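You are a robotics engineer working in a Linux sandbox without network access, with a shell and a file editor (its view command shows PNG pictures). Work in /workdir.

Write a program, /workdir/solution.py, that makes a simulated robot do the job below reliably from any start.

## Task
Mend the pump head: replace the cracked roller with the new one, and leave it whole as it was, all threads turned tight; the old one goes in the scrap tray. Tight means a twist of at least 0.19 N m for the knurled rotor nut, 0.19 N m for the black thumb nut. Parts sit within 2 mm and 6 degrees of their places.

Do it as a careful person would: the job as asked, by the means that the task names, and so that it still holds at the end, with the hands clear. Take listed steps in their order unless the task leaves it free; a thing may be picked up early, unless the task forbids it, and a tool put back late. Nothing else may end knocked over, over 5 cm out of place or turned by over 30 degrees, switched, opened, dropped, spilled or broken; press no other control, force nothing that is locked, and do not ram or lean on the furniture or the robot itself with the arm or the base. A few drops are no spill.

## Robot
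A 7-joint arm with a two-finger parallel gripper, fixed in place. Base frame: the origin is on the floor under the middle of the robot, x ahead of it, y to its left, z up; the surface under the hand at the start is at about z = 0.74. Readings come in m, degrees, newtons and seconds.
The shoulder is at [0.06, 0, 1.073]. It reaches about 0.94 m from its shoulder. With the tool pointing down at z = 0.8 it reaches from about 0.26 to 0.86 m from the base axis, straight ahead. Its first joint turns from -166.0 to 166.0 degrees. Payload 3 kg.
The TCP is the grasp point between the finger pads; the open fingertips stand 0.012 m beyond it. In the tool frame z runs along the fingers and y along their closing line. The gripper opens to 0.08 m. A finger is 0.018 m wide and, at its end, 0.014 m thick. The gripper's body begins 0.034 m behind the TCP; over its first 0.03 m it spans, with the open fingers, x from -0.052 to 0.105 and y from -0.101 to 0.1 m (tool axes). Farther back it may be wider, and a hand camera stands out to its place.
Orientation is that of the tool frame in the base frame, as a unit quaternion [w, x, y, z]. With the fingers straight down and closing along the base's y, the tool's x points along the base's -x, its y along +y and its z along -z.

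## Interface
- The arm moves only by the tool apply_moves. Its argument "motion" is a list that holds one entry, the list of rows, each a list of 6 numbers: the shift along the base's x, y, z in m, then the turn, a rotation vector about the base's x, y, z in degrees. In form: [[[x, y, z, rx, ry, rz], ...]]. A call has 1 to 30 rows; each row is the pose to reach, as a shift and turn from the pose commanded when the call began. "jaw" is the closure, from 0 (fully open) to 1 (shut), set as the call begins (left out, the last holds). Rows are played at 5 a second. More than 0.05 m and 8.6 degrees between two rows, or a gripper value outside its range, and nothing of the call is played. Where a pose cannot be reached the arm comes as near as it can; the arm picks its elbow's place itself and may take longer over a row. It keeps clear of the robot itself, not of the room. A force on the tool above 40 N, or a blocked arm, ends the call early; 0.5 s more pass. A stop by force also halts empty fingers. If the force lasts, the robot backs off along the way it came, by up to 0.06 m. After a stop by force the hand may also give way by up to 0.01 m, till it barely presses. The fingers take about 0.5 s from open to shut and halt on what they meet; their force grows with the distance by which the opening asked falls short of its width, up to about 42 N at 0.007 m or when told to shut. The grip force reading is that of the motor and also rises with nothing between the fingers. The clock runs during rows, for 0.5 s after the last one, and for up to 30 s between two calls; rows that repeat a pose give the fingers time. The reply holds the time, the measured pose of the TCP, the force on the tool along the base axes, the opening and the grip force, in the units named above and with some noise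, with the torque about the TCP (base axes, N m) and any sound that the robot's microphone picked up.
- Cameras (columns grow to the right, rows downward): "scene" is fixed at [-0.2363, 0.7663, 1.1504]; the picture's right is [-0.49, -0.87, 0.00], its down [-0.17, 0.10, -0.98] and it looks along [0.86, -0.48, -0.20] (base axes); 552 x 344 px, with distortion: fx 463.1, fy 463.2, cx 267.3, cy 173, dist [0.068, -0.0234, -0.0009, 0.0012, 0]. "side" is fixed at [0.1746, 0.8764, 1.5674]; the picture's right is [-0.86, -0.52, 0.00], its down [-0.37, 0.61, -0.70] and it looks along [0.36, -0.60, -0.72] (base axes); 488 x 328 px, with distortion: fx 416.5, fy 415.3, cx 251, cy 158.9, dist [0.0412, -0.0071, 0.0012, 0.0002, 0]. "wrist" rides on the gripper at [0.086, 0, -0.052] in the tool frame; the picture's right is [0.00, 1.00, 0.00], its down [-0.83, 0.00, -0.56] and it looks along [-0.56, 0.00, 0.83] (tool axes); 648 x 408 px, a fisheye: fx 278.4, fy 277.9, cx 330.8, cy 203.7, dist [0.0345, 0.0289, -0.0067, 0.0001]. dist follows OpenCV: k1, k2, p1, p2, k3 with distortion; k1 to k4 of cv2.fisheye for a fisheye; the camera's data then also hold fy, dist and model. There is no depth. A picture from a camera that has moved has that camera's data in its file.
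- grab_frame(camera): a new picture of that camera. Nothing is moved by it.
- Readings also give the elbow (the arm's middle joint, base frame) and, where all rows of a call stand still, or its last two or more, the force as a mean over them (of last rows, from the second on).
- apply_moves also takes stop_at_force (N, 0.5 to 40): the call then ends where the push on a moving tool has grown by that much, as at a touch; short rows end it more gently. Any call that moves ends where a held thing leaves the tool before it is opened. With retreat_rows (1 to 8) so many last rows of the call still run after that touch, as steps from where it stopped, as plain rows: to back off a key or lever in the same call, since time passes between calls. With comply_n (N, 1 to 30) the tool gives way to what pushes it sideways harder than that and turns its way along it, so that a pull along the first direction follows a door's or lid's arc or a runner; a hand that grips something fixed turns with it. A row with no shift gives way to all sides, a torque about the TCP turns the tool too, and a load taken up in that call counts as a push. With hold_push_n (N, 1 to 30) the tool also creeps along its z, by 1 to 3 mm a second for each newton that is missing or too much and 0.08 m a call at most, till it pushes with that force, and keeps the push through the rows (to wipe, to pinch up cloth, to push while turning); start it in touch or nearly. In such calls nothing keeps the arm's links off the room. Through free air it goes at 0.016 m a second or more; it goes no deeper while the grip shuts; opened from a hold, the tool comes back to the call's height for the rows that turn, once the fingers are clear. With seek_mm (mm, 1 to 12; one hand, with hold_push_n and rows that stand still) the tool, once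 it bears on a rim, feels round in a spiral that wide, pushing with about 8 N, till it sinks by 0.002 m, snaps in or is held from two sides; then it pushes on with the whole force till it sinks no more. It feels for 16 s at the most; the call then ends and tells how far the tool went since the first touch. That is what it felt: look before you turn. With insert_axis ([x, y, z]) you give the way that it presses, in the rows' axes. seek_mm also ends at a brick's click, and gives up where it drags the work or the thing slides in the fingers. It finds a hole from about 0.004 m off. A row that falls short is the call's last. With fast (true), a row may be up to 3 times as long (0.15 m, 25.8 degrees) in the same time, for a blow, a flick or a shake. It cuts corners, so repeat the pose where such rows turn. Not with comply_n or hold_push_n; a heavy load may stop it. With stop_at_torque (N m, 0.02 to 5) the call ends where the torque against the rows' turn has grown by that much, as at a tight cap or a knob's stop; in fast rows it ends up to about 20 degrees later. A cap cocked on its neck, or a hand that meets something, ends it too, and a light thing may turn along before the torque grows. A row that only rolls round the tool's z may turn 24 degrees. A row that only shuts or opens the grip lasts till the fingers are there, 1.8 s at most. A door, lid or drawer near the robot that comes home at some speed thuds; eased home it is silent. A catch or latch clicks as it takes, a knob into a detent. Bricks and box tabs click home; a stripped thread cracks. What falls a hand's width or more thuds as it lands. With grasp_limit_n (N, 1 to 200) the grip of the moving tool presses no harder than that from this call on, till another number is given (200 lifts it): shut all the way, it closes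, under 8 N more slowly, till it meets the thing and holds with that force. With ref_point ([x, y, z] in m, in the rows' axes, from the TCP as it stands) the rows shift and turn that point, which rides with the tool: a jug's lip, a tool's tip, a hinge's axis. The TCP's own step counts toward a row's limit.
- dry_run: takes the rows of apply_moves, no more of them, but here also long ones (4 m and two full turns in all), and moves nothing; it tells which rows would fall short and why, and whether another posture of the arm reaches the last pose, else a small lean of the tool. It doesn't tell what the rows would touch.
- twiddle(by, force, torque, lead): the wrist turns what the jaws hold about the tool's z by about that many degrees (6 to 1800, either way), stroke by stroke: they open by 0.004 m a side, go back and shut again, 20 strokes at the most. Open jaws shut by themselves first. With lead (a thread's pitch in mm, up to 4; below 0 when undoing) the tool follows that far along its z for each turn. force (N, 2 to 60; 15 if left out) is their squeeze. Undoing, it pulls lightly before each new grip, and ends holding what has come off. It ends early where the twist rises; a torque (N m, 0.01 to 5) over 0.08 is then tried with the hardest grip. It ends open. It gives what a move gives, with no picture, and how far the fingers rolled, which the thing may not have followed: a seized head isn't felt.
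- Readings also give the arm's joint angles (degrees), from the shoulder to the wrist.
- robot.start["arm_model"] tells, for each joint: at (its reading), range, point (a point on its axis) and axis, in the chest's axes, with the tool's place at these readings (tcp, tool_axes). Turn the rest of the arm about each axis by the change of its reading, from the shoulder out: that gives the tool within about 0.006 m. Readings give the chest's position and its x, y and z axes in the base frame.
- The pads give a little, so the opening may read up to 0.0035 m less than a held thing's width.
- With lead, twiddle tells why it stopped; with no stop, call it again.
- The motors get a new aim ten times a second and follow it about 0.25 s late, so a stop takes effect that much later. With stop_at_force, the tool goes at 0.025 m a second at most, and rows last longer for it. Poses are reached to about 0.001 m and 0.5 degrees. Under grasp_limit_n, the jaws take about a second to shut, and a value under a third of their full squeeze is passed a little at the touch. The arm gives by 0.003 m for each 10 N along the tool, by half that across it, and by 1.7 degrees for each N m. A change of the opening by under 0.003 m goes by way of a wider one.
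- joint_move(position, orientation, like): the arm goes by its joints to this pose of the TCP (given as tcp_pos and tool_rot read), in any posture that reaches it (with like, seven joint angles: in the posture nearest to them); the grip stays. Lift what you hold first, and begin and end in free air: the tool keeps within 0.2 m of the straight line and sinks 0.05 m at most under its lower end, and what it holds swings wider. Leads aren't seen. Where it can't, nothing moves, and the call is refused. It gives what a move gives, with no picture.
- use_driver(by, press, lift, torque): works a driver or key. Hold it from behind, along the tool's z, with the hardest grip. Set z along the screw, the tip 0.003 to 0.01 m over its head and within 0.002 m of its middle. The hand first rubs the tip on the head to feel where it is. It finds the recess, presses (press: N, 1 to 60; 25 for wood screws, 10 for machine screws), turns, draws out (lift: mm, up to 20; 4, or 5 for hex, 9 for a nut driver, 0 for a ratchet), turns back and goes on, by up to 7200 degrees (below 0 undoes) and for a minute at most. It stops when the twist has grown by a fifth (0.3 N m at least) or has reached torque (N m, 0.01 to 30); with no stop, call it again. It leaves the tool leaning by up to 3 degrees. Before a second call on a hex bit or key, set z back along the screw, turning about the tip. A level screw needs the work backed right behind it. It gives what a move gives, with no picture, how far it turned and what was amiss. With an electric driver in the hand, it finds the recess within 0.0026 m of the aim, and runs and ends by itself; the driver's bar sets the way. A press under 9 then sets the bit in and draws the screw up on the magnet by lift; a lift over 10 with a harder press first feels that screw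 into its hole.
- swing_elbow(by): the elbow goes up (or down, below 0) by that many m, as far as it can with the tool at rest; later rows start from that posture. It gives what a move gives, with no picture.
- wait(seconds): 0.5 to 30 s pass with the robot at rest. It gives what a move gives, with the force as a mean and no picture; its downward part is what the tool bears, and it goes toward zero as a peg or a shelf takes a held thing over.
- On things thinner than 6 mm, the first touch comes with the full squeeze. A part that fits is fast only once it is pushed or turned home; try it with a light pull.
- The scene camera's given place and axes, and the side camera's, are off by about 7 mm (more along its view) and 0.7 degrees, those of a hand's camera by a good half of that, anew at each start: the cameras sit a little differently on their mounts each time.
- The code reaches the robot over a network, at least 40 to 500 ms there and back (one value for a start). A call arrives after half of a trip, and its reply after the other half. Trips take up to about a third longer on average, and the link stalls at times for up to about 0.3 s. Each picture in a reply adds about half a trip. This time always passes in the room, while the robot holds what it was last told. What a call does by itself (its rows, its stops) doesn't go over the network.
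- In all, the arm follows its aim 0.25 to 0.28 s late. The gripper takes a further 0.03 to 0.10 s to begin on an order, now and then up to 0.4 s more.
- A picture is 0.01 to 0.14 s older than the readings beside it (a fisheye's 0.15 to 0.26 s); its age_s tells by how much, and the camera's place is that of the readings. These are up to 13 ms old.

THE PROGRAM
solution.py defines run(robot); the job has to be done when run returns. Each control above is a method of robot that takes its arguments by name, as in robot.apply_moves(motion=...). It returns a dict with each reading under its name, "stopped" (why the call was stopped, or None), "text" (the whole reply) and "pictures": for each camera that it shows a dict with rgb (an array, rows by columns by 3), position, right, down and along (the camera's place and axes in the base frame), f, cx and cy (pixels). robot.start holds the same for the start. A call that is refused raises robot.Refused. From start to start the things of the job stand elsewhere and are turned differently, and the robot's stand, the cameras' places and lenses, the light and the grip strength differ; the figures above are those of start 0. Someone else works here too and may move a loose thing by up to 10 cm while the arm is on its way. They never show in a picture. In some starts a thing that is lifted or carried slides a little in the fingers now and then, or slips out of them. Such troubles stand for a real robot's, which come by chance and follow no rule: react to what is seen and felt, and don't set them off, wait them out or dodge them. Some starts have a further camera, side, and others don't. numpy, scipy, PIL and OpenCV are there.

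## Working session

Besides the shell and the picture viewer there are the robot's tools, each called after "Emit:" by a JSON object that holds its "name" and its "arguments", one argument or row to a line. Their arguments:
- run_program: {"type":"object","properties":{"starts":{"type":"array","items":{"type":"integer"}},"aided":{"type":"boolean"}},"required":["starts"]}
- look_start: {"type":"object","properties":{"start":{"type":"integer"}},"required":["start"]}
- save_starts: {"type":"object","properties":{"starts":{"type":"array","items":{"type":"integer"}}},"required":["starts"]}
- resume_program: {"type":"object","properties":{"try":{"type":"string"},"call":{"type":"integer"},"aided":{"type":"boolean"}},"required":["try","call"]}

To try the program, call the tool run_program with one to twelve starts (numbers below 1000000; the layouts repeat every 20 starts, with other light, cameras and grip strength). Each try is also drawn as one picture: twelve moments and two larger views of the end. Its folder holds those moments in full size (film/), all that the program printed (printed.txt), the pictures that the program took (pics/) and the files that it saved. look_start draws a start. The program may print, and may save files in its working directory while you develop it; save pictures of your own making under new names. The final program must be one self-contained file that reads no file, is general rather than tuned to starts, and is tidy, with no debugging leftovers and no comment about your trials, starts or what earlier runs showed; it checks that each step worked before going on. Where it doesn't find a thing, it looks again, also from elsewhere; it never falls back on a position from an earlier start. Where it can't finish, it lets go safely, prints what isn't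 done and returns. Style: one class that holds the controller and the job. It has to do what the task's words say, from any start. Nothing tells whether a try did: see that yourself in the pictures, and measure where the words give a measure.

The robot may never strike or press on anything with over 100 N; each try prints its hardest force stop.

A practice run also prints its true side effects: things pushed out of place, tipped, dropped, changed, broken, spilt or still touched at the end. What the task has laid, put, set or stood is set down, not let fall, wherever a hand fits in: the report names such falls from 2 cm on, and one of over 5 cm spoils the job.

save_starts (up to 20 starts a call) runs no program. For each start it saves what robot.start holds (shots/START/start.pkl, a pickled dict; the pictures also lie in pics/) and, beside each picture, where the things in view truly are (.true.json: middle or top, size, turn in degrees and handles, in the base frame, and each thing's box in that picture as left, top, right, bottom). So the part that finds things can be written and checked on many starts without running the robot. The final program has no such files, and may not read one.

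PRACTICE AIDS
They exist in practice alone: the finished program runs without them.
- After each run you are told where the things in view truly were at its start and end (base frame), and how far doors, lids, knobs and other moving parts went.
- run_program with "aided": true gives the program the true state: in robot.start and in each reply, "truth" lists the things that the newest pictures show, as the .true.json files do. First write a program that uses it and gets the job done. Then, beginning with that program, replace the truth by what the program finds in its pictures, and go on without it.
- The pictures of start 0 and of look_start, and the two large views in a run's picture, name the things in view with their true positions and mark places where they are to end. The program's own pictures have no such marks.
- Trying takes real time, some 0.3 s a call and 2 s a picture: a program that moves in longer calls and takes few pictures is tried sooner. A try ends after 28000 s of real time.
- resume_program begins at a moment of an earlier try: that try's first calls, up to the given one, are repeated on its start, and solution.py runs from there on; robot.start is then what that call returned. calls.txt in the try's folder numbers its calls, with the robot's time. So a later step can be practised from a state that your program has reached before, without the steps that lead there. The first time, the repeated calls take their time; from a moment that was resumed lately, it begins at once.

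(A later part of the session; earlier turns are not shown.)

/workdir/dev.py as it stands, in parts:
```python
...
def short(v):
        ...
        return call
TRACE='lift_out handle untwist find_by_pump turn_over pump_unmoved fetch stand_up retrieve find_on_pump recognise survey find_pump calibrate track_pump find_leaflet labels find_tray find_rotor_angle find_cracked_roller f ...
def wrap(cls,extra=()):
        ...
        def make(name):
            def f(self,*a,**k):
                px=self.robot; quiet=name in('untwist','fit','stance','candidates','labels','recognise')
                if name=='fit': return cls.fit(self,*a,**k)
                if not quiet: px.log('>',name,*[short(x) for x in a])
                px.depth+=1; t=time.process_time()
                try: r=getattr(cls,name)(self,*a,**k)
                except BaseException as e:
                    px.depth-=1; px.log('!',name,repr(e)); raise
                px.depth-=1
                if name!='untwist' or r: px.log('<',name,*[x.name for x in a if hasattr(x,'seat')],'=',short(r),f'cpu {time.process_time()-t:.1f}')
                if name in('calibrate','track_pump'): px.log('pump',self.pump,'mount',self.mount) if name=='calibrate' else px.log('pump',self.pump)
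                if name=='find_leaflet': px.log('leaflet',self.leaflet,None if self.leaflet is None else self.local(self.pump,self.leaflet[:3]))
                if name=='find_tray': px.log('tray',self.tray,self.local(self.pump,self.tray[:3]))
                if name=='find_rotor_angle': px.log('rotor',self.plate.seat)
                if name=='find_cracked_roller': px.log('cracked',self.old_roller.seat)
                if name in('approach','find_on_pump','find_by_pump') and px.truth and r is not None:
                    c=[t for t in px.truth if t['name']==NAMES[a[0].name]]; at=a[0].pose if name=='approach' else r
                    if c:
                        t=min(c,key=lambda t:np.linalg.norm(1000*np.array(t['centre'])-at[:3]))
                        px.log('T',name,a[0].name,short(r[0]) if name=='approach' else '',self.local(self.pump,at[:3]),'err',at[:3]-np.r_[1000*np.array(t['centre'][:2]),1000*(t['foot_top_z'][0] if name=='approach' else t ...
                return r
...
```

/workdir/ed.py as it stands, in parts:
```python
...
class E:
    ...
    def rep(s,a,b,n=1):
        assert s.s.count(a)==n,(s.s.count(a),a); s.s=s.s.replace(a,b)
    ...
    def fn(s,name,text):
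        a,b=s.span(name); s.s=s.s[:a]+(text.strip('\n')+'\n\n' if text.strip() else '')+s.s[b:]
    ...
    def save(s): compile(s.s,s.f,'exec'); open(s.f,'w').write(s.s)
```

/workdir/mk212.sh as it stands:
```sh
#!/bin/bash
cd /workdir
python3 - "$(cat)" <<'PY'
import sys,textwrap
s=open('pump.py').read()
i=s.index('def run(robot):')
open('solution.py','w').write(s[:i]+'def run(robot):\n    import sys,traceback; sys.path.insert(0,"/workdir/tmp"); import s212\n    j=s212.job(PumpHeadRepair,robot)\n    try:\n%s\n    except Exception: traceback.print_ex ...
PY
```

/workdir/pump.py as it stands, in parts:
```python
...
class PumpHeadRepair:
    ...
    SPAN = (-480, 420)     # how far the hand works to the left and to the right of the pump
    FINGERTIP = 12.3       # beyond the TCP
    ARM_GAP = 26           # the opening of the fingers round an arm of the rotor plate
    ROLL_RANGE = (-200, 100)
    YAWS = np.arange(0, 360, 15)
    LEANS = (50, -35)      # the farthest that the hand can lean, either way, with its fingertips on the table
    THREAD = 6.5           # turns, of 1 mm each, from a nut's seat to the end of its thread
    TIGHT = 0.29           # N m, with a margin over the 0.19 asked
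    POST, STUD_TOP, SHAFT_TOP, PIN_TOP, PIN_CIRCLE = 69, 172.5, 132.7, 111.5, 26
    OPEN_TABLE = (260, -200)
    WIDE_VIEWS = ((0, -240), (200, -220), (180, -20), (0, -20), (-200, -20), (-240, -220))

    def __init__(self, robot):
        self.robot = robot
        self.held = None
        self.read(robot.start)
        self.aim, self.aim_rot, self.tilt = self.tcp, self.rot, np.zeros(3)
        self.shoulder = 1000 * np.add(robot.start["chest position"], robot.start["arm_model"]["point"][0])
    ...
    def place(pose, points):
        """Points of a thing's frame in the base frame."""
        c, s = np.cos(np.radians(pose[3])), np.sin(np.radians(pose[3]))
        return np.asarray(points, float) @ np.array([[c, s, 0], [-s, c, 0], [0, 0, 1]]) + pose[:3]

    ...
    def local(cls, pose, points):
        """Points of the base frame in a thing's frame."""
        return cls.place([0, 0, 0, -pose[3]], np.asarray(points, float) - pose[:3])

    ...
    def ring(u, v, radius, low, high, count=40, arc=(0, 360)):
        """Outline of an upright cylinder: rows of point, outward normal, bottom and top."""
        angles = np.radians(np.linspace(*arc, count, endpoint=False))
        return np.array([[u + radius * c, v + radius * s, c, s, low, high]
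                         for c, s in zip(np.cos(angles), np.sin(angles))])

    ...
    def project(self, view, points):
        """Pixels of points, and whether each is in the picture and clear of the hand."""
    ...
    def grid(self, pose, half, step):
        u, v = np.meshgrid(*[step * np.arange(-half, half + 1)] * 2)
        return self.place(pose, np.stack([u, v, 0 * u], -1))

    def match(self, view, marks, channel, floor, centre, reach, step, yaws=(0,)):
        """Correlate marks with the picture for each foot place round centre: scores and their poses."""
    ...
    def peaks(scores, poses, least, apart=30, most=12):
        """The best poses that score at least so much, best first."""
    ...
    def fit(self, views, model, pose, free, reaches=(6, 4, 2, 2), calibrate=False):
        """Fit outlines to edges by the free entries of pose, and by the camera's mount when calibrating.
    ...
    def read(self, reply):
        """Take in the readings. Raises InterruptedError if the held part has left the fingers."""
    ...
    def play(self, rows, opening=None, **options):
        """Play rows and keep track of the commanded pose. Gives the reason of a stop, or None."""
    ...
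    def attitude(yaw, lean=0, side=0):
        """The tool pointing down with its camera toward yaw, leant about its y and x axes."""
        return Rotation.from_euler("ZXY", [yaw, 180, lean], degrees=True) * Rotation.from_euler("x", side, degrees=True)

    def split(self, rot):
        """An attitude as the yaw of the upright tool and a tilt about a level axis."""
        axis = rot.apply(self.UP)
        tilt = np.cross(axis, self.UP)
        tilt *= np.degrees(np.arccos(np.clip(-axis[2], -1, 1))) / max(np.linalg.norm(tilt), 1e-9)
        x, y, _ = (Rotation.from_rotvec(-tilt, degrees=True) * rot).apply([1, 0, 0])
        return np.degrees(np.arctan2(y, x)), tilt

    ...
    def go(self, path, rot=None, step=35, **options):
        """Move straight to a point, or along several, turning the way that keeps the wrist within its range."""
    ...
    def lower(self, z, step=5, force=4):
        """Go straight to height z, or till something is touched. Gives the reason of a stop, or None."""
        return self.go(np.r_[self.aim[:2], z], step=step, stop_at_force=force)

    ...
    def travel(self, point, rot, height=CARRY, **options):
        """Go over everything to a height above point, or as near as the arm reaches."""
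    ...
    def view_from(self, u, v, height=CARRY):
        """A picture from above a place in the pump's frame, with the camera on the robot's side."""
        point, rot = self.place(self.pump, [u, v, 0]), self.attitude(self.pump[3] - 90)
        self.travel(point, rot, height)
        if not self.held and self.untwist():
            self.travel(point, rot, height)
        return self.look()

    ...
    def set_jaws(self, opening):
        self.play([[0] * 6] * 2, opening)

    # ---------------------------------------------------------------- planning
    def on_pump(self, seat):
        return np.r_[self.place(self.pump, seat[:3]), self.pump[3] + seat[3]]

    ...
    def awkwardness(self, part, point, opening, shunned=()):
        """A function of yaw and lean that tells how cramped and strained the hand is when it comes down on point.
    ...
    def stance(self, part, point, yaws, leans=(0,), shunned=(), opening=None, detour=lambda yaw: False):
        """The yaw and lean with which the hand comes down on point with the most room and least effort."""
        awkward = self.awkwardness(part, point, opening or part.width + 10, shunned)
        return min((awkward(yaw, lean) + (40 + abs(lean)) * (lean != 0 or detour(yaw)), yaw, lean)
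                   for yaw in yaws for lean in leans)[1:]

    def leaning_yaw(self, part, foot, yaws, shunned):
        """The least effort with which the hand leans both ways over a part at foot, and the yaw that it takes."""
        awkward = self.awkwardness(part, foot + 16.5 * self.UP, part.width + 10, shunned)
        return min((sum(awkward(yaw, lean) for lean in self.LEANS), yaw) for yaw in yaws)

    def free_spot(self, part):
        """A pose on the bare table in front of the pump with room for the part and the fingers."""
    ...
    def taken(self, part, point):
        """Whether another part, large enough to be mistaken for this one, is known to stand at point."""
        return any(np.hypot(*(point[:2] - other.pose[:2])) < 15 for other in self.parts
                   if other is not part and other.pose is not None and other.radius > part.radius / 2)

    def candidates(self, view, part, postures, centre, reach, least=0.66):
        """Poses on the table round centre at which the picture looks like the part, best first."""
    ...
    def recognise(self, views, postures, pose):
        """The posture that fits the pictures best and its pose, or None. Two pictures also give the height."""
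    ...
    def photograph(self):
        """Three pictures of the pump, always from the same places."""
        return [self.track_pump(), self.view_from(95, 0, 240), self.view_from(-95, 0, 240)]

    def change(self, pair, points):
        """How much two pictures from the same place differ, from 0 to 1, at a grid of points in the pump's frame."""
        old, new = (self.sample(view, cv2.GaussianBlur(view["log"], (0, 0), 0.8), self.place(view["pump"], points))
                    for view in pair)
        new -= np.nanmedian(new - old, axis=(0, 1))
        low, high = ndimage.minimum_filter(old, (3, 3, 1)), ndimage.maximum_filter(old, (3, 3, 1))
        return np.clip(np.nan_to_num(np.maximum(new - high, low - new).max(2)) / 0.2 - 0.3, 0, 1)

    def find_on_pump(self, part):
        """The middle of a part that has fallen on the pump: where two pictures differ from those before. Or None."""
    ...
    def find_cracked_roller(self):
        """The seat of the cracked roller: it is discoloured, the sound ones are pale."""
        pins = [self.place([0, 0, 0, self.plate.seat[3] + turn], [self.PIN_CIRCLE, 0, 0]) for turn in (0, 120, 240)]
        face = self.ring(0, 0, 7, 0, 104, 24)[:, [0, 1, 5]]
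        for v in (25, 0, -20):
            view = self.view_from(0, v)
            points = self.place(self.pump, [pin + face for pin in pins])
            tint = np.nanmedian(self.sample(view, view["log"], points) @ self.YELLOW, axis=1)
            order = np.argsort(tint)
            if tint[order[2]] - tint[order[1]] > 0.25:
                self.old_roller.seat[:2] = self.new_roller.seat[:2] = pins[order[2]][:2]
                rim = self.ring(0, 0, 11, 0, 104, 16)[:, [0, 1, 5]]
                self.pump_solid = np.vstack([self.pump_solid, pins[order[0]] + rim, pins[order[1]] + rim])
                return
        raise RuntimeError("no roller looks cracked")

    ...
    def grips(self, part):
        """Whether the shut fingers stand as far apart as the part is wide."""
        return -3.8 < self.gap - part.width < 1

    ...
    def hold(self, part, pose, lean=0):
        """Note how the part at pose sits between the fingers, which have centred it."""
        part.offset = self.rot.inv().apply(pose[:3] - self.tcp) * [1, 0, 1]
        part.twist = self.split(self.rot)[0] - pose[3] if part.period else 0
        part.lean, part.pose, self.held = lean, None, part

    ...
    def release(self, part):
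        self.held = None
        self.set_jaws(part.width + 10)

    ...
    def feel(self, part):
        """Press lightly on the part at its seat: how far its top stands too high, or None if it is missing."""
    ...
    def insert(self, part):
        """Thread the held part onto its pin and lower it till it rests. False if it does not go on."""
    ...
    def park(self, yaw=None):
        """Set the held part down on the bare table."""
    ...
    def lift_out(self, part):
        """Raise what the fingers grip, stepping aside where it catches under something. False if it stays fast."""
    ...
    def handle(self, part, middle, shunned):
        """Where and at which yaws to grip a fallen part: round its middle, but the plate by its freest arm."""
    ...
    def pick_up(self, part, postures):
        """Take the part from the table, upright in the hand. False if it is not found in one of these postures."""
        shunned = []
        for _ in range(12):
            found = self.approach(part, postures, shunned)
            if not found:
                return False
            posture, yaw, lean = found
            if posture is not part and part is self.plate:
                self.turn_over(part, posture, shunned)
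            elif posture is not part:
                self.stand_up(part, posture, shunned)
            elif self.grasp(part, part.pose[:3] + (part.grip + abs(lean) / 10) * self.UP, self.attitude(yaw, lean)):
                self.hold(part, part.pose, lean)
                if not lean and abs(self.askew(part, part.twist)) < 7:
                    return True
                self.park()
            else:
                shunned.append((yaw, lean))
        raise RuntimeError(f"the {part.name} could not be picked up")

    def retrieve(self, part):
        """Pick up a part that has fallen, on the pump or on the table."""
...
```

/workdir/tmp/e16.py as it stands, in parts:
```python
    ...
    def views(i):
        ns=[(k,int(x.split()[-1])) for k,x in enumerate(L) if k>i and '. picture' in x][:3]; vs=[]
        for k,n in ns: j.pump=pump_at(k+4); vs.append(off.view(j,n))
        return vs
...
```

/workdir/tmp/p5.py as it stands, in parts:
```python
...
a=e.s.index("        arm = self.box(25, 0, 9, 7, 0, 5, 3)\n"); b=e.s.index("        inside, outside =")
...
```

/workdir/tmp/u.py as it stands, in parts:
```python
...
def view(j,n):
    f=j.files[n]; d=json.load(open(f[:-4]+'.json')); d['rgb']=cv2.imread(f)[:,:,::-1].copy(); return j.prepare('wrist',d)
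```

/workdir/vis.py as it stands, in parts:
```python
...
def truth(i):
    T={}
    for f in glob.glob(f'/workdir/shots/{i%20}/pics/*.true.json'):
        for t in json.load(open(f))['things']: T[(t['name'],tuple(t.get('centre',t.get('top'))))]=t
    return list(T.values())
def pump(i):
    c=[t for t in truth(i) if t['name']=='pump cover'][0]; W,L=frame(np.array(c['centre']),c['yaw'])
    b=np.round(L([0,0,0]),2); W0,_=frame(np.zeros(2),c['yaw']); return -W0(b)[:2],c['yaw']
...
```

```bash
cd /workdir; cat > tmp/onp.py <<'P'
"""Cases of parts lying on the pump, with the truth."""
import sys; sys.path.insert(0,'/workdir'); sys.path.insert(0,'/workdir/tmp')
import re,glob,pickle,numpy as np,off,u,cv2
def cases():
    out=[]
    for f in sorted(glob.glob('/workdir/runs/0[2-9]*/log.txt')):
        run=f.split('/')[-2]; L=open(f).read().split('\n')
        if not any(' mount ' in l for l in L): continue
        last=None
        for i,l in enumerate(L):
            m=re.search(r'T find_on_pump (.*?)  (\[.*?\]) err (\[.*?\]) tilt (\d+)',l)
            if not m: continue
            pics=lambda a,b:[(int(x.split()[-1]),k+a) for k,x in enumerate(L[a:b]) if '. picture' in x]
            pumpat=lambda k:off.num([x for x in L[:k] if re.search(r' pump \[',x)][-1].split('pump')[1])[:4]
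            after=pics(0,i)[-3:]
            s=max(k for k in range(i) if re.search(r'> (install|remove) ',L[k]))
            t=next(k for k in range(s,i) if '< track_pump' in L[k])
            b=[pics(0,t)[-1]]+pics(t,i)[:2]
            pa=pumpat(i); pb=pumpat(t+2)
            j=off.job(run); j.pump=pa
            true=j.local(pa,j.place(pa,off.num(m[2]))-off.num(m[3]))
            if last is not None and np.linalg.norm(true-last)<3: continue
            last=true
            out.append(dict(run=run,name=m[1],true=true,tilt=int(m[4]),after=[n for n,_ in after],before=[n for n,_ in b],pa=pa,pb=pb))
    return out
def load(c):
    if c['run']=='040_start212':
        j=u.load(c['run'],[580,339,740,315]); view=u.view
    else:
        j=off.job(c['run']); view=off.view
    j.pump=c['pb']; j.before=[view(j,n) for n in c['before']]
    j.pump=c['pa']; views=[view(j,n) for n in c['after']]
    j.photograph=lambda:views
    part=[p for p in j.parts if p.name==c['name']][0]
    if 'roller' in part.name:
        if c['run']=='040_start212': part.seat[:2]=23.3,-12.9
        else:
            s=[l for l in j.log if re.search(r' cracked \[',l)]
            if s: part.seat[:2]=off.num(s[0].split('cracked')[1])[:2]
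    return j,part,views
if __name__=='__main__':
    C=cases()
    p=np.array([579.1,339,739.2,314.6]); pb=np.array([579.8,339.6,739.2,314.8])
    C.append(dict(run='040_start212',name='new roller',true=np.array([19.3,-45.9,83.8]),tilt=90,after=[81,82,83],before=[72,73,74],pa=p,pb=p))
    C.append(dict(run='040_start212',name='new roller',true=np.array([19.4,-46,83.8]),tilt=90,after=[85,86,87],before=[72,73,74],pa=p,pb=p))
    pickle.dump(C,open('/workdir/tmp/onp.pkl','wb'))
    for i,c in enumerate(C): print(i,c['run'],c['name'],c['true'],c['tilt'],c['before'],c['after'])
P
python3 tmp/onp.py
```

```text
0 025_start112 spacer [-53.2 -23.6 157.4] 0 [27, 28, 29] [30, 31, 32]
1 025_start112 new roller [  2.2 -61.2  83.4] 90 [63, 64, 65] [69, 70, 71]
2 025_start112 new roller [-23.  -13.2  91.4] 0 [63, 64, 65] [72, 73, 74]
3 025_start113 thumb nut [ 57.5 -73.5  78.2] 0 [23, 24, 25] [26, 27, 28]
4 025_start115 cracked roller [-10.1 -37.9  88. ] 114 [56, 57, 58] [59, 60, 61]
5 025_start120 spacer [-30.7 -49.  157. ] 0 [44, 45, 46] [47, 48, 49]
6 025_start120 rotor nut [ 11. -71.  78.] 0 [62, 63, 64] [65, 66, 67]
7 025_start123 new roller [ 70.  -70.8  86.1] 0 [71, 72, 73] [76, 77, 78]
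8 025_start129 new roller [ 71.3 -57.1  83.4] 90 [81, 82, 83] [91, 92, 93]
9 029_start146 new roller [  9.5 -44.3  85.7] 0 [96, 97, 98] [103, 104, 105]
10 029_start147 rotor plate [ -3.5 -54.9  80.8] 0 [50, 51, 52] [55, 56, 57]
11 029_start151 rotor plate [ -0.6   5.7 114.1] 0 [79, 80, 81] [84, 85, 86]
12 030_start152 new roller [-10.4 -63.8  85.5] 0 [74, 75, 76] [81, 82, 83]
13 030_start152 new roller [-15.1 -73.   85.5] 0 [74, 75, 76] [93, 94, 95]
14 030_start152 rotor plate [ -4.1 -58.7  81.5] 179 [101, 102, 103] [107, 108, 109]
15 030_start154 new roller [15.9  7.9 89.6] 90 [103, 104, 105] [110, 111, 112]
16 032_start155 rotor plate [ -2.9 -63.1  80.7] 180 [127, 128, 129] [133, 134, 135]
17 032_start155 rotor plate [ -7.1 -64.5  82.7] 170 [127, 128, 129] [145, 146, 147]
18 033_start150 rotor plate [ 10.6 -37.8  90.8] 18 [70, 71, 72] [75, 76, 77]
19 033_start162 rotor plate [  7.4 -64.7  80.4] 0 [95, 96, 97] [101, 102, 103]
20 033_start166 rotor plate [-12.5 -48.3  83.8] 168 [56, 57, 58] [61, 62, 63]
21 036_start167 rotor plate [ -2.3 -61.   80.4] 180 [78, 79, 80] [84, 85, 86]
22 036_start170 cracked roller [ 49.4  -4.  103.3] 180 [71, 72, 73] [76, 77, 78]
23 036_start171 rotor plate [ 76.6 -46.7  80.3] 0 [104, 105, 106] [113, 114, 115]
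24 040_start212 new roller [ 19.3 -45.9  83.8] 90 [72, 73, 74] [81, 82, 83]
25 040_start212 new roller [ 19.4 -46.   83.8] 90 [72, 73, 74] [85, 86, 87]
```

```bash
cd /workdir; cat > tmp/onv.py <<'P'
import sys; sys.path.insert(0,'/workdir/tmp')
import pickle,onp,cv2,numpy as np
C=pickle.load(open('tmp/onp.pkl','rb'))
rows=[]
for i in map(int,sys.argv[1:]):
    c=C[i]; j,part,views=onp.load(c); row=[]
    for v in views:
        p,_=j.project(v,j.place(j.pump,c['true'][None]))
        im=cv2.copyMakeBorder(v['rgb'].astype(np.uint8)[:,:,::-1],60,60,60,60,cv2.BORDER_CONSTANT)
        x,y=(p[0]+60).astype(int)
        k=cv2.resize(im[y-42:y+42,x-42:x+42],None,fx=2.8,fy=2.8,interpolation=cv2.INTER_CUBIC)
        cv2.circle(k,(118,118),2,(0,0,255),-1); cv2.putText(k,str(i),(4,16),0,0.6,(0,0,255),2); row.append(k)
    rows.append(np.hstack(row))
if len(rows)%2: rows.append(rows[0]*0)
cv2.imwrite('tmp/onv.png',np.vstack([np.hstack(rows[k:k+2]) for k in range(0,len(rows),2)]))
P
python3 tmp/onv.py 1 4 7 8 9 12 15 24 3 6
```

```text
(no output)
```

View /workdir/tmp/onv.png

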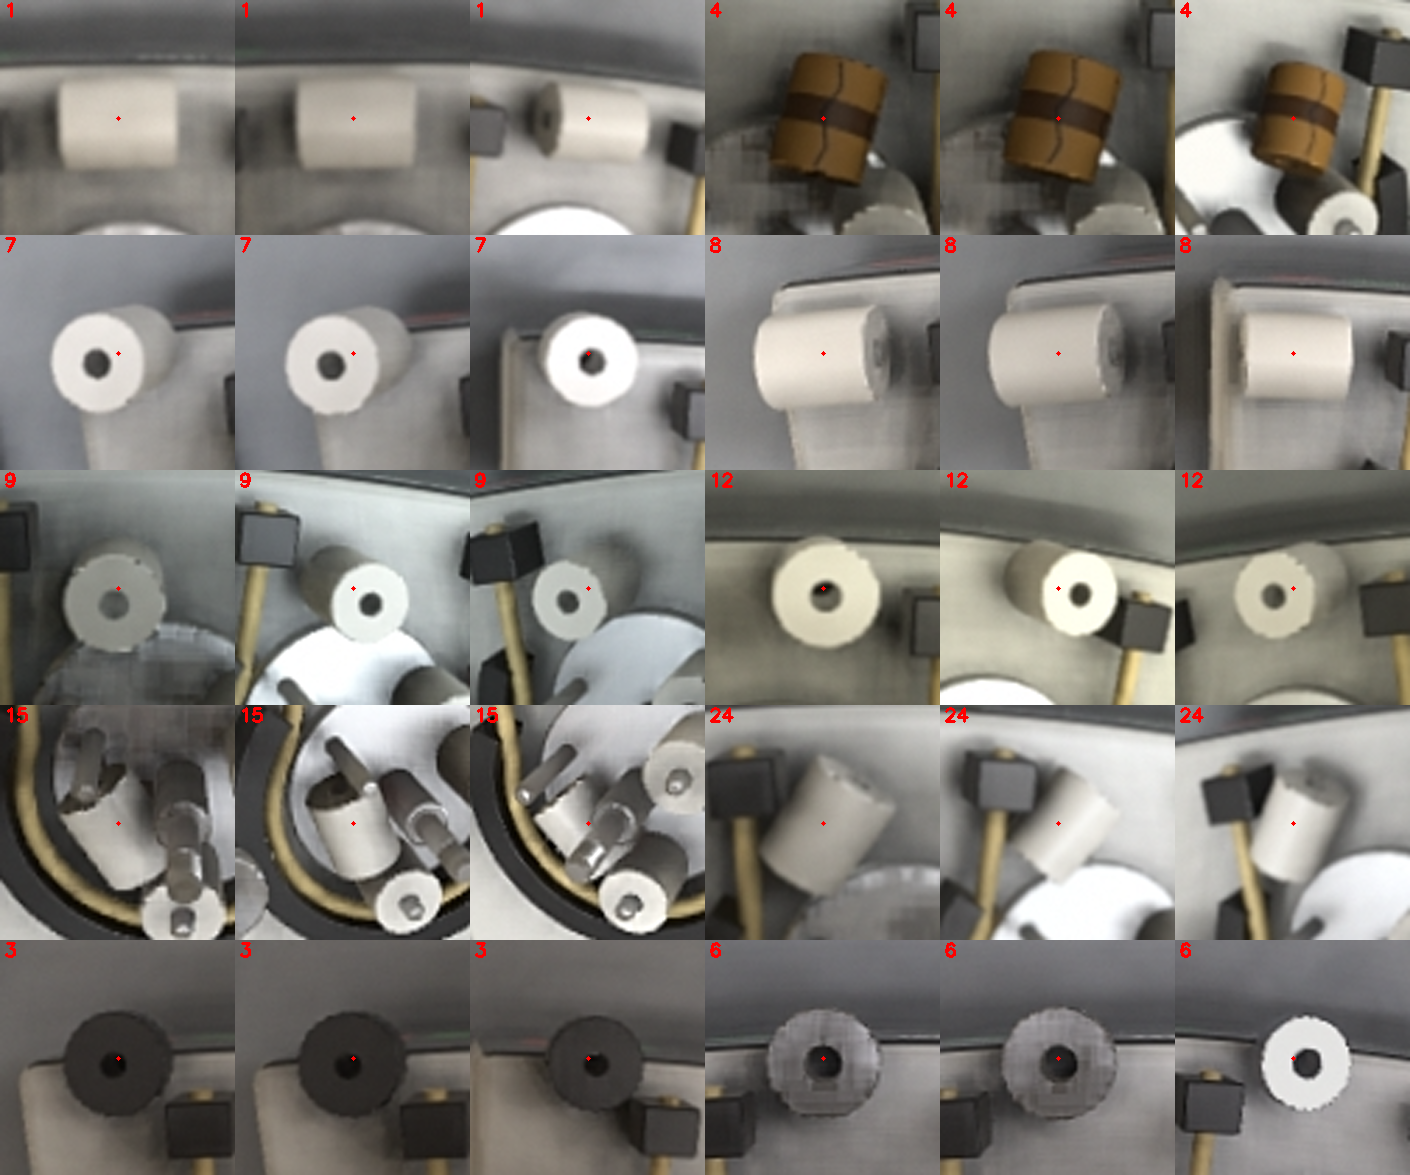

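```bash
cd /workdir; nproc; cat > tmp/ont.py <<'P'
import sys; sys.path.insert(0,'/workdir/tmp')
import pickle,onp,cv2,numpy as np,time
from multiprocessing import Pool
C=pickle.load(open('tmp/onp.pkl','rb'))
def one(i):
    c=C[i]; j,part,views=onp.load(c)
    if c['run'][:3]=='025': views=views[1:]+views[2:]; j.photograph=lambda:views
    if c['run'][:3]=='025': return f'{i} old'
    rec=j.recognise; j.recognise=lambda *a:None
    rough=j.find_on_pump(part)
    if rough is None: return f'{i} none'
    t=time.process_time()
    foot=rough-[0,0,part.top/2]; foot[2]=max(foot[2],j.pump[2]+73)
    fits=[]
    for dx in (-8,0,8):
      for dy in (-8,0,8):
        for posture in part.postures:
            for turn in range(0,(posture.period or 1),30):
                pose,q=j.fit(views,posture.outline,np.r_[foot+[dx,dy,0],turn],(0,1,2,3) if posture.period else (0,1,2),(5,4,2,2))
                fits.append((q,part.postures.index(posture),pose))
    fits.sort(key=lambda f:-f[0])
    s=f"{i} {c['run']} {c['name']} tilt {c['tilt']} rough err {j.local(j.pump,rough)-c['true']} cpu {time.process_time()-t:.0f}"
    seen=[]
    for q,k,pose in fits:
        if any(k==k2 and np.linalg.norm(pose[:3]-p2[:3])<2 for k2,p2 in seen): continue
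        seen.append((k,pose))
        s+=f"\n      q {q:.2f} posture {k} err {(j.local(j.pump,pose[:3])-c['true'])[:2]} foot {pose[2]-j.pump[2]:.1f} yaw {pose[3]-j.pump[3]:.0f}"
        if len(seen)==3: break
    return s
with Pool(4) as p:
    for s in p.imap(one,range(len(C))): print(s)
P
OMP_NUM_THREADS=1 python3 tmp/ont.py
```

```text
2
0 old
1 old
2 old
3 old
4 old
5 old
6 old
7 old
8 old
9 029_start146 new roller tilt 0 rough err [11.5  0.8 -5.7] cpu 6
      q 0.78 posture 0 err [0.7 0.3] foot 72.3 yaw -315
      q 0.44 posture 1 err [14.6  4.1] foot 75.9 yaw -166
      q 0.43 posture 1 err [ 8.8 -1.2] foot 77.3 yaw -270
10 029_start147 rotor plate tilt 0 rough err [ 6.5 -3.6 -3.8] cpu 11
      q 0.83 posture 0 err [ 4.5 -2.8] foot 72.9 yaw -328
      q 0.41 posture 1 err [ 4.5 -2.7] foot 72.6 yaw -320
      q 0.26 posture 0 err [ 2.9 -2.8] foot 74.2 yaw -325
11 none
12 030_start152 new roller tilt 0 rough err [13.4  2.3 -5.5] cpu 7
      q 0.91 posture 0 err [ 0.7 -0.4] foot 72.6 yaw -314
      q 0.56 posture 1 err [22.6  0.8] foot 74.1 yaw -180
      q 0.51 posture 1 err [12.4  0.8] foot 75.9 yaw -179
13 030_start152 new roller tilt 0 rough err [ 3.1 -0.5  9.5] cpu 6
      q 0.92 posture 0 err [0.5 0.2] foot 72.6 yaw -314
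      q 0.46 posture 1 err [2.8 0.6] foot 76.6 yaw -179
      q 0.45 posture 1 err [-3.   5.4] foot 74.0 yaw -313
14 030_start152 rotor plate tilt 179 rough err [ 5.6  4.7 -4.5] cpu 11
      q 0.49 posture 0 err [0.5 5.9] foot 85.2 yaw -214
      q 0.40 posture 1 err [0.8 5.8] foot 73.0 yaw -311
      q 0.38 posture 0 err [0.9 5.9] foot 72.8 yaw -320
15 030_start154 new roller tilt 90 rough err [-3.9  8.6  5.4] cpu 7
      q 0.54 posture 1 err [1.1 0.1] foot 78.9 yaw -243
      q 0.54 posture 1 err [-6.  11.2] foot 77.8 yaw -318
      q 0.50 posture 1 err [-6.1  8.1] foot 80.6 yaw -235
16 032_start155 rotor plate tilt 180 rough err [ 4.4  7.6 -3.7] cpu 10
      q 0.41 posture 1 err [0.6 5.4] foot 72.6 yaw -309
      q 0.38 posture 0 err [0.6 5.3] foot 72.5 yaw -226
      q 0.24 posture 0 err [-5.4  3.6] foot 84.8 yaw -318
17 032_start155 rotor plate tilt 170 rough err [ 5.6  7.5 -5.7] cpu 10
      q 0.71 posture 1 err [2.2 4.4] foot 74.5 yaw -216
      q 0.44 posture 0 err [2.5 4.2] foot 74.7 yaw -327
      q 0.30 posture 0 err [2.5 4.8] foot 79.6 yaw -217
18 033_start150 rotor plate tilt 18 rough err [  5.9  -2.7 -13.8] cpu 11
      q 0.40 posture 0 err [ 5.6 -1.4] foot 81.7 yaw -222
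      q 0.39 posture 1 err [ 6.2 -1.6] foot 70.4 yaw -221
      q 0.35 posture 1 err [ 2.  -4.3] foot 80.4 yaw -320
19 033_start162 rotor plate tilt 0 rough err [ 1.6 -1.3 -3.4] cpu 11
      q 0.79 posture 0 err [ 1.3 -5. ] foot 73.4 yaw -251
      q 0.41 posture 1 err [ 1.5 -5. ] foot 72.6 yaw -239
      q 0.31 posture 1 err [-1.2 -5. ] foot 67.3 yaw -251
20 033_start166 rotor plate tilt 168 rough err [ 5.   4.8 -6.8] cpu 10
      q 0.64 posture 1 err [-0.8  5.5] foot 74.5 yaw -302
      q 0.41 posture 0 err [-0.6  5.1] foot 74.8 yaw -310
      q 0.29 posture 1 err [-5.5  4. ] foot 73.6 yaw -307
21 036_start167 rotor plate tilt 180 rough err [ 3.8  7.  -3.4] cpu 10
      q 0.78 posture 1 err [0.3 5.5] foot 73.1 yaw -214
      q 0.40 posture 0 err [0.3 5.7] foot 72.4 yaw -228
      q 0.34 posture 0 err [0.2 6.3] foot 83.9 yaw -216multiprocessing.pool.RemoteTraceback: 
"""
Traceback (most recent call last):
  File "/workdir/tmp/ont.py", line 20, in one
    fits.append((q,part.postures.index(posture),pose))
                   ~~~~~~~~~~~~~~~~~~~^^^^^^^^^
ValueError: The truth value of an array with more than one element is ambiguous. Use a.any() or a.all()
"""

The above exception was the direct cause of the following exception:

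Traceback (most recent call last):
  File "/workdir/tmp/ont.py", line 31, in <module>
    for s in p.imap(one,range(len(C))): print(s)
             ~~~~~~^^^^^^^^^^^^^^^^^^^
ValueError: The truth value of an array with more than one element is ambiguous. Use a.any() or a.all()
```

```bash
cd /workdir; python3 - <<'P'
s=open('tmp/ont.py').read()
s=s.replace("""    if c['run'][:3]=='025': views=views[1:]+views[2:]; j.photograph=lambda:views
    if c['run'][:3]=='025': return f'{i} old'
""","""    if c['run'][:3]=='025': views=views[1:]
""").replace("rough=j.find_on_pump(part)","rough=j.find_on_pump(part) if c['run'][:3]!='025' else j.place(j.pump,c['true']+[10,3,-5])")
s=s.replace("for posture in part.postures:","for kk,posture in enumerate(part.postures):").replace("part.postures.index(posture)","kk").replace("range(len(C))","[0,1,2,3,4,5,6,7,8,22,23,24,25]").replace("Pool(4)","Pool(2)")
open('tmp/ont.py','w').write(s)
P
OMP_NUM_THREADS=1 python3 tmp/ont.py
```

```text
0 025_start112 spacer tilt 0 rough err [10.  3. -5.] cpu 4
      q 0.78 posture 0 err [0.7 0.4] foot 153.7 yaw -315
      q 0.62 posture 1 err [0.7 0.6] foot 149.3 yaw -209
      q 0.48 posture 1 err [-0.1  1.6] foot 147.7 yaw -186
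1 025_start112 new roller tilt 90 rough err [10.  3. -5.] cpu 4
      q 0.77 posture 1 err [ 0.  -1.8] foot 73.2 yaw -181
      q 0.68 posture 1 err [ 0.1 -0.5] foot 65.2 yaw -180
      q 0.54 posture 1 err [24.8  0.5] foot 78.5 yaw -271
2 025_start112 new roller tilt 0 rough err [10.  3. -5.] cpu 4
      q 0.82 posture 0 err [0.8 0.4] foot 78.7 yaw -316
      q 0.50 posture 1 err [-1.7  6.6] foot 66.4 yaw -276
      q 0.50 posture 1 err [0.2 4.7] foot 73.3 yaw -256
3 025_start113 thumb nut tilt 0 rough err [10.  3. -5.] cpu 5
      q 0.90 posture 0 err [-0.3  0.6] foot 72.7 yaw -315
      q 0.68 posture 1 err [-0.2  0.6] foot 77.3 yaw -315
      q 0.52 posture 2 err [24.2  3.3] foot 72.6 yaw -268
4 025_start115 cracked roller tilt 114 rough err [10.  3. -5.] cpu 7
      q 0.54 posture 1 err [-0.3 -0.4] foot 77.1 yaw -283
      q 0.48 posture 2 err [20.7 -2.8] foot 81.2 yaw -280
      q 0.46 posture 2 err [ 8. -7.] foot 79.1 yaw -287
5 025_start120 spacer tilt 0 rough err [10.  3. -5.] cpu 4
      q 0.76 posture 0 err [0.2 0.5] foot 154.0 yaw -315
      q 0.68 posture 1 err [0.5 0.5] foot 150.3 yaw -211
      q 0.59 posture 1 err [ 2.2 -0. ] foot 152.2 yaw -186
6 025_start120 rotor nut tilt 0 rough err [10.  3. -5.] cpu 5
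      q 0.94 posture 0 err [-0.3  0.5] foot 72.8 yaw -315
      q 0.78 posture 1 err [-0.4  0.5] foot 77.3 yaw -315
      q 0.70 posture 2 err [25.3  1.5] foot 71.6 yaw -271
7 025_start123 new roller tilt 0 rough err [10.  3. -5.] cpu 4
      q 0.92 posture 0 err [1.  0.6] foot 72.7 yaw -315
      q 0.55 posture 1 err [-2.8  1.6] foot 80.8 yaw -188
      q 0.46 posture 1 err [-0.3  3.8] foot 69.7 yaw -302
8 025_start129 new roller tilt 90 rough err [10.  3. -5.] cpu 4
      q 0.86 posture 1 err [-0.   0.1] foot 73.3 yaw -180
      q 0.64 posture 1 err [ 9.8 -2.5] foot 63.7 yaw -269
      q 0.64 posture 1 err [8.1 0.9] foot 68.0 yaw -180
22 036_start170 cracked roller tilt 180 rough err [ 0.1 -0.5  3.7] cpu 10
      q 0.84 posture 0 err [-0.2  0.2] foot 90.0 yaw -315
      q 0.44 posture 2 err [-6.4 -7.4] foot 101.8 yaw -186
      q 0.43 posture 2 err [-2.8  6.9] foot 98.6 yaw -249
23 036_start171 rotor plate tilt 0 rough err [-0.1 -2.8 -3.3] cpu 10
      q 0.89 posture 0 err [ 2.2 -4. ] foot 72.3 yaw -366
      q 0.42 posture 1 err [ 2.2 -4.1] foot 71.9 yaw -361
      q 0.26 posture 0 err [ 4.4 -3.6] foot 69.1 yaw -269
24 040_start212 new roller tilt 90 rough err [ 6.2  3.9 -6.8] cpu 6
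      q 0.69 posture 1 err [-0.5  0.2] foot 72.9 yaw -305
      q 0.43 posture 1 err [10.7 -3.4] foot 65.3 yaw -279
      q 0.43 posture 1 err [ 9.2 10.6] foot 76.7 yaw -270
25 040_start212 new roller tilt 90 rough err [ 4.6  2.5 -6.8] cpu 6
      q 0.65 posture 1 err [-0.1 -0. ] foot 72.6 yaw -294
      q 0.46 posture 1 err [-2.1 -4.2] foot 73.3 yaw -294
      q 0.40 posture 1 err [1.6 4.3] foot 72.5 yaw -292
```

```bash
cd /workdir; cat > tmp/ont2.py <<'P'
import sys; sys.path.insert(0,'/workdir/tmp')
import pickle,onp,cv2,numpy as np,time
from multiprocessing import Pool
C=pickle.load(open('tmp/onp.pkl','rb'))
def one(i):
    c=C[i]; j,part,views=onp.load(c)
    old=c['run'][:3]=='025'
    if old: views=views[1:]; j.before=j.before[:2]
    rec=j.recognise; j.recognise=lambda *a:None
    rough=j.find_on_pump(part) if not old else j.place(j.pump,c['true']+[10,3,-5])
    if rough is None: return f'{i} none'
    t=time.process_time()
    foot=rough-[0,0,part.top/2]; foot[2]=max(foot[2],j.pump[2]+73)
    fits=[]
    for start in j.grid([*foot,0],1,8).reshape(-1,3):
        f=rec(views,part.postures,np.r_[start,0])
        if f:
            now,bef=(j.fit(p,f[0].outline,f[1],(0,1),(3,2))[1] for p in (views,j.before))
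            fits.append((now-bef,now,[k for k,p in enumerate(part.postures) if p is f[0]][0],f[1]))
    fits.sort(key=lambda f:-f[0])
    s=f"{i} {c['run']} {c['name']} tilt {c['tilt']} rough err {j.local(j.pump,rough)-c['true']} cpu {time.process_time()-t:.0f}"
    seen=[]
    for d,q,k,pose in fits:
        if any(k==k2 and np.linalg.norm(pose[:3]-p2[:3])<2 for k2,p2 in seen): continue
        seen.append((k,pose))
        s+=f"\n      new {d:.2f} q {q:.2f} posture {k} err {(j.local(j.pump,pose[:3])-c['true'])[:2]} foot {pose[2]-j.pump[2]:.1f} yaw {pose[3]-j.pump[3]:.0f}"
        if len(seen)==3: break
    return s
with Pool(2) as p:
    for s in p.imap(one,range(len(C))): print(s)
P
OMP_NUM_THREADS=1 python3 tmp/ont2.py
```

```text
0 025_start112 spacer tilt 0 rough err [10.  3. -5.] cpu 4
      new 0.71 q 0.78 posture 0 err [0.7 0.4] foot 153.7 yaw -315
1 025_start112 new roller tilt 90 rough err [10.  3. -5.] cpu 4
      new 0.36 q 0.73 posture 1 err [ 0.  -1.8] foot 73.2 yaw -181
      new 0.29 q 0.66 posture 1 err [ 0.1 -0.5] foot 65.2 yaw -180
2 025_start112 new roller tilt 0 rough err [10.  3. -5.] cpu 4
      new 0.06 q 0.80 posture 0 err [0.8 0.4] foot 78.7 yaw -316
3 025_start113 thumb nut tilt 0 rough err [10.  3. -5.] cpu 4
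      new 0.68 q 0.91 posture 0 err [-0.3  0.6] foot 72.7 yaw -315
      new 0.42 q 0.68 posture 1 err [-0.2  0.6] foot 77.3 yaw -315
4 025_start115 cracked roller tilt 114 rough err [10.  3. -5.] cpu 7
5 025_start120 spacer tilt 0 rough err [10.  3. -5.] cpu 3
      new 0.61 q 0.73 posture 0 err [0.2 0.5] foot 154.0 yaw -315
6 025_start120 rotor nut tilt 0 rough err [10.  3. -5.] cpu 5
      new 0.77 q 0.93 posture 0 err [-0.3  0.5] foot 72.8 yaw -315
      new 0.44 q 0.60 posture 0 err [2.6 0.1] foot 80.5 yaw -315
      new 0.11 q 0.64 posture 2 err [25.3  1.5] foot 71.6 yaw -271
7 025_start123 new roller tilt 0 rough err [10.  3. -5.] cpu 4
      new 0.73 q 0.91 posture 0 err [1.  0.6] foot 72.7 yaw -315
8 025_start129 new roller tilt 90 rough err [10.  3. -5.] cpu 4
      new 0.57 q 0.86 posture 1 err [-0.   0.1] foot 73.3 yaw -180
      new 0.25 q 0.64 posture 1 err [8.1 0.9] foot 68.0 yaw -180
      new 0.18 q 0.64 posture 1 err [ 9.8 -2.5] foot 63.7 yaw -269
9 029_start146 new roller tilt 0 rough err [11.5  0.8 -5.7] cpu 6
      new 0.59 q 0.78 posture 0 err [0.7 0.3] foot 72.3 yaw -315
10 029_start147 rotor plate tilt 0 rough err [ 6.5 -3.6 -3.8] cpu 3
      new 0.87 q 0.88 posture 0 err [ 4.5 -2.8] foot 72.9 yaw -328
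11 none
12 030_start152 new roller tilt 0 rough err [13.4  2.3 -5.5] cpu 7
      new 0.74 q 0.91 posture 0 err [ 0.7 -0.4] foot 72.6 yaw -314
      new 0.13 q 0.55 posture 1 err [22.6  0.8] foot 74.1 yaw -180
13 030_start152 new roller tilt 0 rough err [ 3.1 -0.5  9.5] cpu 6
      new 0.69 q 0.92 posture 0 err [0.5 0.2] foot 72.6 yaw -314
14 030_start152 rotor plate tilt 179 rough err [ 5.6  4.7 -4.5] cpu 3
15 030_start154 new roller tilt 90 rough err [-3.9  8.6  5.4] cpu 7
16 032_start155 rotor plate tilt 180 rough err [ 4.4  7.6 -3.7] cpu 3
17 032_start155 rotor plate tilt 170 rough err [ 5.6  7.5 -5.7] cpu 3
18 033_start150 rotor plate tilt 18 rough err [  5.9  -2.7 -13.8] cpu 3
19 033_start162 rotor plate tilt 0 rough err [ 1.6 -1.3 -3.4] cpu 3
20 033_start166 rotor plate tilt 168 rough err [ 5.   4.8 -6.8] cpu 3
      new 0.55 q 0.62 posture 1 err [-0.8  5.5] foot 74.5 yaw -302
21 036_start167 rotor plate tilt 180 rough err [ 3.8  7.  -3.4] cpu 3
22 036_start170 cracked roller tilt 180 rough err [ 0.1 -0.5  3.7] cpu 10
      new 0.76 q 0.83 posture 0 err [-0.2  0.2] foot 90.0 yaw -315
23 036_start171 rotor plate tilt 0 rough err [-0.1 -2.8 -3.3] cpu 2
      new 0.85 q 0.88 posture 0 err [ 2.2 -4. ] foot 72.2 yaw -365
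24 040_start212 new roller tilt 90 rough err [ 6.2  3.9 -6.8] cpu 6
      new 0.45 q 0.67 posture 1 err [-0.5  0.2] foot 72.9 yaw -305
25 040_start212 new roller tilt 90 rough err [ 4.6  2.5 -6.8] cpu 7
      new 0.43 q 0.65 posture 1 err [-0.1 -0. ] foot 72.6 yaw -294
```

```bash
cd /workdir; cat ed.py; grep -n "find_on_pump\|find_by_pump\|self.fetch\|self.handle\|set_jaws" pump.py
```

```text
import re
class E:
    def __init__(s,f='/workdir/pump.py'): s.f=f; s.s=open(f).read()
    def rep(s,a,b,n=1):
        assert s.s.count(a)==n,(s.s.count(a),a); s.s=s.s.replace(a,b)
    def span(s,name):
        m=re.search(r'^(    @\w+\n)?    def '+name+r'\(',s.s,re.M); assert m,name
        e=re.compile(r'^(    @\w+\n    def |    def |    # ---|def )',re.M).search(s.s,m.end()); return m.start(),e.start()
    def fn(s,name,text):
        a,b=s.span(name); s.s=s.s[:a]+(text.strip('\n')+'\n\n' if text.strip() else '')+s.s[b:]
    def after(s,name,text):
        a,b=s.span(name); s.s=s.s[:b]+text.strip('\n')+'\n\n'+s.s[b:]
    def save(s): compile(s.s,s.f,'exec'); open(s.f,'w').write(s.s)
537:    def set_jaws(self, opening):
772:    def find_on_pump(self, part):
792:    def find_by_pump(self, part):
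849:        self.set_jaws(0)
868:        self.set_jaws(part.width + 10)
927:        self.set_jaws(part.width + 12)
1100:        self.set_jaws(0)
1103:            self.set_jaws(opening)
1117:            self.fetch(part, foot + 9 * self.UP, part.pose[3] + np.arange(0, 360, 90 if posture.lying else 15), shunned)
1208:        for find in (self.find_on_pump, self.find_by_pump):
1212:                if middle is None or self.fetch(part, *self.handle(part, middle, shunned), shunned):
1241:            if self.held or self.feel(part) is not None or self.find_on_pump(part) is not None:
```

```bash
cd /workdir; cp old/pump_v11.py pump.py; python3 - <<'P'
from ed import E
e=E()
e.rep("""    POST, STUD_TOP, SHAFT_TOP, PIN_TOP, PIN_CIRCLE = 69, 172.5, 132.7, 111.5, 26
""","""    DECK, POST, STUD_TOP, SHAFT_TOP, PIN_TOP, PIN_CIRCLE = 73, 69, 172.5, 132.7, 111.5, 26
""")
e.rep("""        self.play([[0] * 6] * 2, opening)
""","""        \"\"\"Open or shut the fingers. Gives the reason of a stop, which leaves them halted on their way, or None.\"\"\"
        return self.play([[0] * 6] * 2, opening)
""")
e.fn('find_on_pump','''
    def find_on_pump(self, part):
        """Posture and pose of a part that has fallen on the pump, where pictures differ from those before. Or None.

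        The posture is None, and the pose a rough one, where no new outline of the part is recognised.
        """
        views, half = self.photograph(), part.top / 2 * self.UP
        pairs = list(zip(self.before, views))[:2]
        points = np.array([self.grid([0, 0, height, 0], 66, 1.5) for height in range(77, 172, 3)])
        scores = np.array([np.prod([self.change(pair, layer) for pair in pairs], axis=0) for layer in points])
        scores = ndimage.gaussian_filter(scores, (1, part.width / 4, part.width / 4))
        seat = part.seat[:3] + half
        ray = self.local(self.pump, np.mean([new["eye"] for _, new in pairs], axis=0)) - seat
        emptied = np.linalg.norm(np.cross(points - seat, ray), axis=-1) < (part.radius + 2) * np.linalg.norm(ray)
        resting = (abs(points) < (92, 77, 124)).all(-1)
        if part.seat[2] > self.cover.seat[2]:
            resting = np.where((abs(points[..., :2]) < (86, 56)).all(-1), points[..., 2] > 153, resting)
        tops = (scores == ndimage.maximum_filter(scores, 5)) & (scores > 0.18) & resting & ~emptied
        if not tops.any():
            return None

        def novelty(found):
            now, before = (self.fit(pictures, found[0].outline, found[1], (0, 1), (3, 2))[1]
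                           for pictures in (views, self.before))
            return now - before

        u, v, z = points[tops][scores[tops].argmax()] - half
        rough = self.on_pump([u, v, max(z, self.DECK), 0])
        fits = [self.recognise(views, part.postures, np.r_[start, 0]) for start in np.vstack(self.grid(rough, 1, 8))]
        return max((found for found in fits if found and novelty(found) > 0.3), key=novelty, default=(None, rough))
''')
e.fn('find_by_pump','''
    def find_by_pump(self, part):
        """The like for a part that lies in the pump's shadow, unless it is only gone from there."""
        points, scores = self.grid([0, 0, 9, 0], 90, 1.5), 0
        level = points[..., :2]
        for pair in zip(self.before, self.photograph()):
            eye = self.local(self.pump, pair[1]["eye"])[:2]
            in_sight = ((abs(level) > (91, 76)) & (np.sign(level) * eye > (89, 74))).any(-1)
            scores = np.maximum(scores, self.change(pair, points) * in_sight)
        for middle in self.peaks(ndimage.gaussian_filter(scores, part.width / 4), self.place(self.pump, points), 0.35):
            gone = any(self.candidates(view, part, [part], middle, 20) for view in self.before)
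            if not gone and not self.taken(part, middle):
                return None, np.r_[middle[:2], self.pump[2:]]
        return None
''')
e.rep("""                self.pump_solid = np.vstack([self.pump_solid, pins[order[0]] + rim, pins[order[1]] + rim])
""","""                pin = pins[order[2]] + self.ring(0, 0, 3, 0, self.PIN_TOP, 8)[:, [0, 1, 5]]
                self.pump_solid = np.vstack([self.pump_solid, pins[order[0]] + rim, pins[order[1]] + rim, pin])
""")
e.rep("""        self.set_jaws(0)
        if self.grips(part):
            return True
""","""        if not self.set_jaws(0) and self.grips(part):
            return True
""")
e.fn('handle','''
    def handles(self, part, posture, pose):
        """Ways to grip a fallen part, whose posture may be unknown. The plate is gripped by an arm.

        Each gives a point, the tool's yaw, the opening, and the fingertips' height over the point for a good hold.
        """
        lying = posture is not None and posture.lying
        middle = pose[:3] + (part.width if lying else part.top) / 2 * self.UP
        if part is self.plate:
            u, v, _ = self.local(self.pump, middle)
            hub = self.peaks(*self.match(self.view_from(u, v + 50), part.marks, part.channel, part.floor, middle, 12,
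                                         1.5, range(0, 120, 5)), 0, most=1)[0]
            return [(self.place([*hub[:3], yaw], [28, 0, 0]), yaw + turn, self.ARM_GAP, -5)
                    for yaw in hub[3] + np.arange(0, 360, 120) for turn in (0, 180)]
        if posture is None:
            return [(middle, yaw, np.hypot(part.width, part.top) + 6, -7) for yaw in self.pump[3] + self.YAWS]
        if lying:
            ways = [(pose[3] + turn, part.width, -3) for turn in (0, 180)]
            ways += [(pose[3] + turn, max(part.top, 20), part.width / 2 - 9) for turn in (90, 270)]
        else:
            ways = [(yaw, part.width, part.top / 2 - 9) for yaw in self.pump[3] + self.YAWS]
        return [(self.place([*middle, yaw], [shift, 0, 0]), yaw, span + 8, height)
                for yaw, span, height in ways for shift in (0, -4, 4)]
''')
e.fn('fetch','''
    def fetch(self, part, posture, pose, shunned):
        """Grip a fallen part, however it lies, and set it down on the open table. False if that does not work."""
        def effort(middle, yaw, opening, height):
            awkward = self.awkwardness(part, middle + (height + self.FINGERTIP) * self.UP, opening, shunned)
            return min((awkward(yaw, lean) + (40 + abs(lean)) * (lean != 0), lean)
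                       for lean in (0, -15, 15, -30, 30, 45))

        (_, lean), (middle, yaw, opening, _) = min(((effort(*way), way) for way in self.handles(part, posture, pose)),
                                                   key=lambda rated: rated[0][0])
        part.spot = self.OPEN_TABLE
        part.home = self.free_spot(part)
        _, axis = self.leaning_yaw(part, part.home[:3], self.pump[3] + self.YAWS, shunned)
        shunned.append((yaw, lean))
        self.travel(middle, self.attitude(yaw, lean), opening=opening)
        if self.lower(middle[2] + 5, step=3, force=3):
            self.go(self.aim + self.UP)
        if self.tcp[2] > middle[2] + self.FINGERTIP + min(part.top / 2, 8) + 1:
            return False
        if self.set_jaws(0) or self.gap < 5 or not self.lift_out(part):
            self.lower(middle[2] + 5, step=3, force=3)
            self.set_jaws(opening)
            return False
        shunned.clear()
        self.hold(part, np.r_[self.tcp - (part.radius + 16) * self.UP, 0], lean)
        # A lying part, gripped by its sides or by its ends, comes to lie along the way that the hand will lean.
        yaws = axis + np.array((0, 180) if self.grips(part) else (90, 270))
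        self.park(self.stance(part, part.home[:3] + 16.5 * self.UP, yaws, (lean,))[0])
        return True
''')
e.rep("""            self.fetch(part, foot + 9 * self.UP, part.pose[3] + np.arange(0, 360, 90 if posture.lying else 15), shunned)
""","""            self.fetch(part, posture, part.pose, shunned)
""")
e.rep("""        for find in (self.find_on_pump, self.find_by_pump):
            shunned = []
            for _ in range(5):
                middle = None if part is self.cover else find(part)
                if middle is None or self.fetch(part, *self.handle(part, middle, shunned), shunned):
                    break
""","""        shunned = []
        for find in (self.find_on_pump, self.find_by_pump, self.find_on_pump):
            for _ in range(5):
                found = None if part is self.cover else find(part)
                if found is None or self.fetch(part, *found, shunned):
                    break
""")
e.save()
s=open('dev.py').read()
s=s.replace("at=a[0].pose if name=='approach' else r","at=a[0].pose if name=='approach' else r[1]+[0,0,(a[0].width if r[0] and r[0].lying else a[0].top)/2,0]").replace("short(r[0]) if name=='approach' else ''","short(r[0])").replace("'lift_out handle untwist","'lift_out untwist")
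open('dev.py','w').write(s)
P
awk 'length>120' pump.py; ./mk212.sh <<'P'
j.pump_solid=np.vstack([j.pump_solid,j.new_roller.seat[:3]*[1,1,0]+j.ring(0,0,3,0,j.PIN_TOP,8)[:,[0,1,5]]])
j.retrieve(j.new_roller)
print('held',j.held and j.held.name, j.insert(j.new_roller)); j.release(j.new_roller); print(j.feel(j.new_roller))
P
```

```text
(no output)
```

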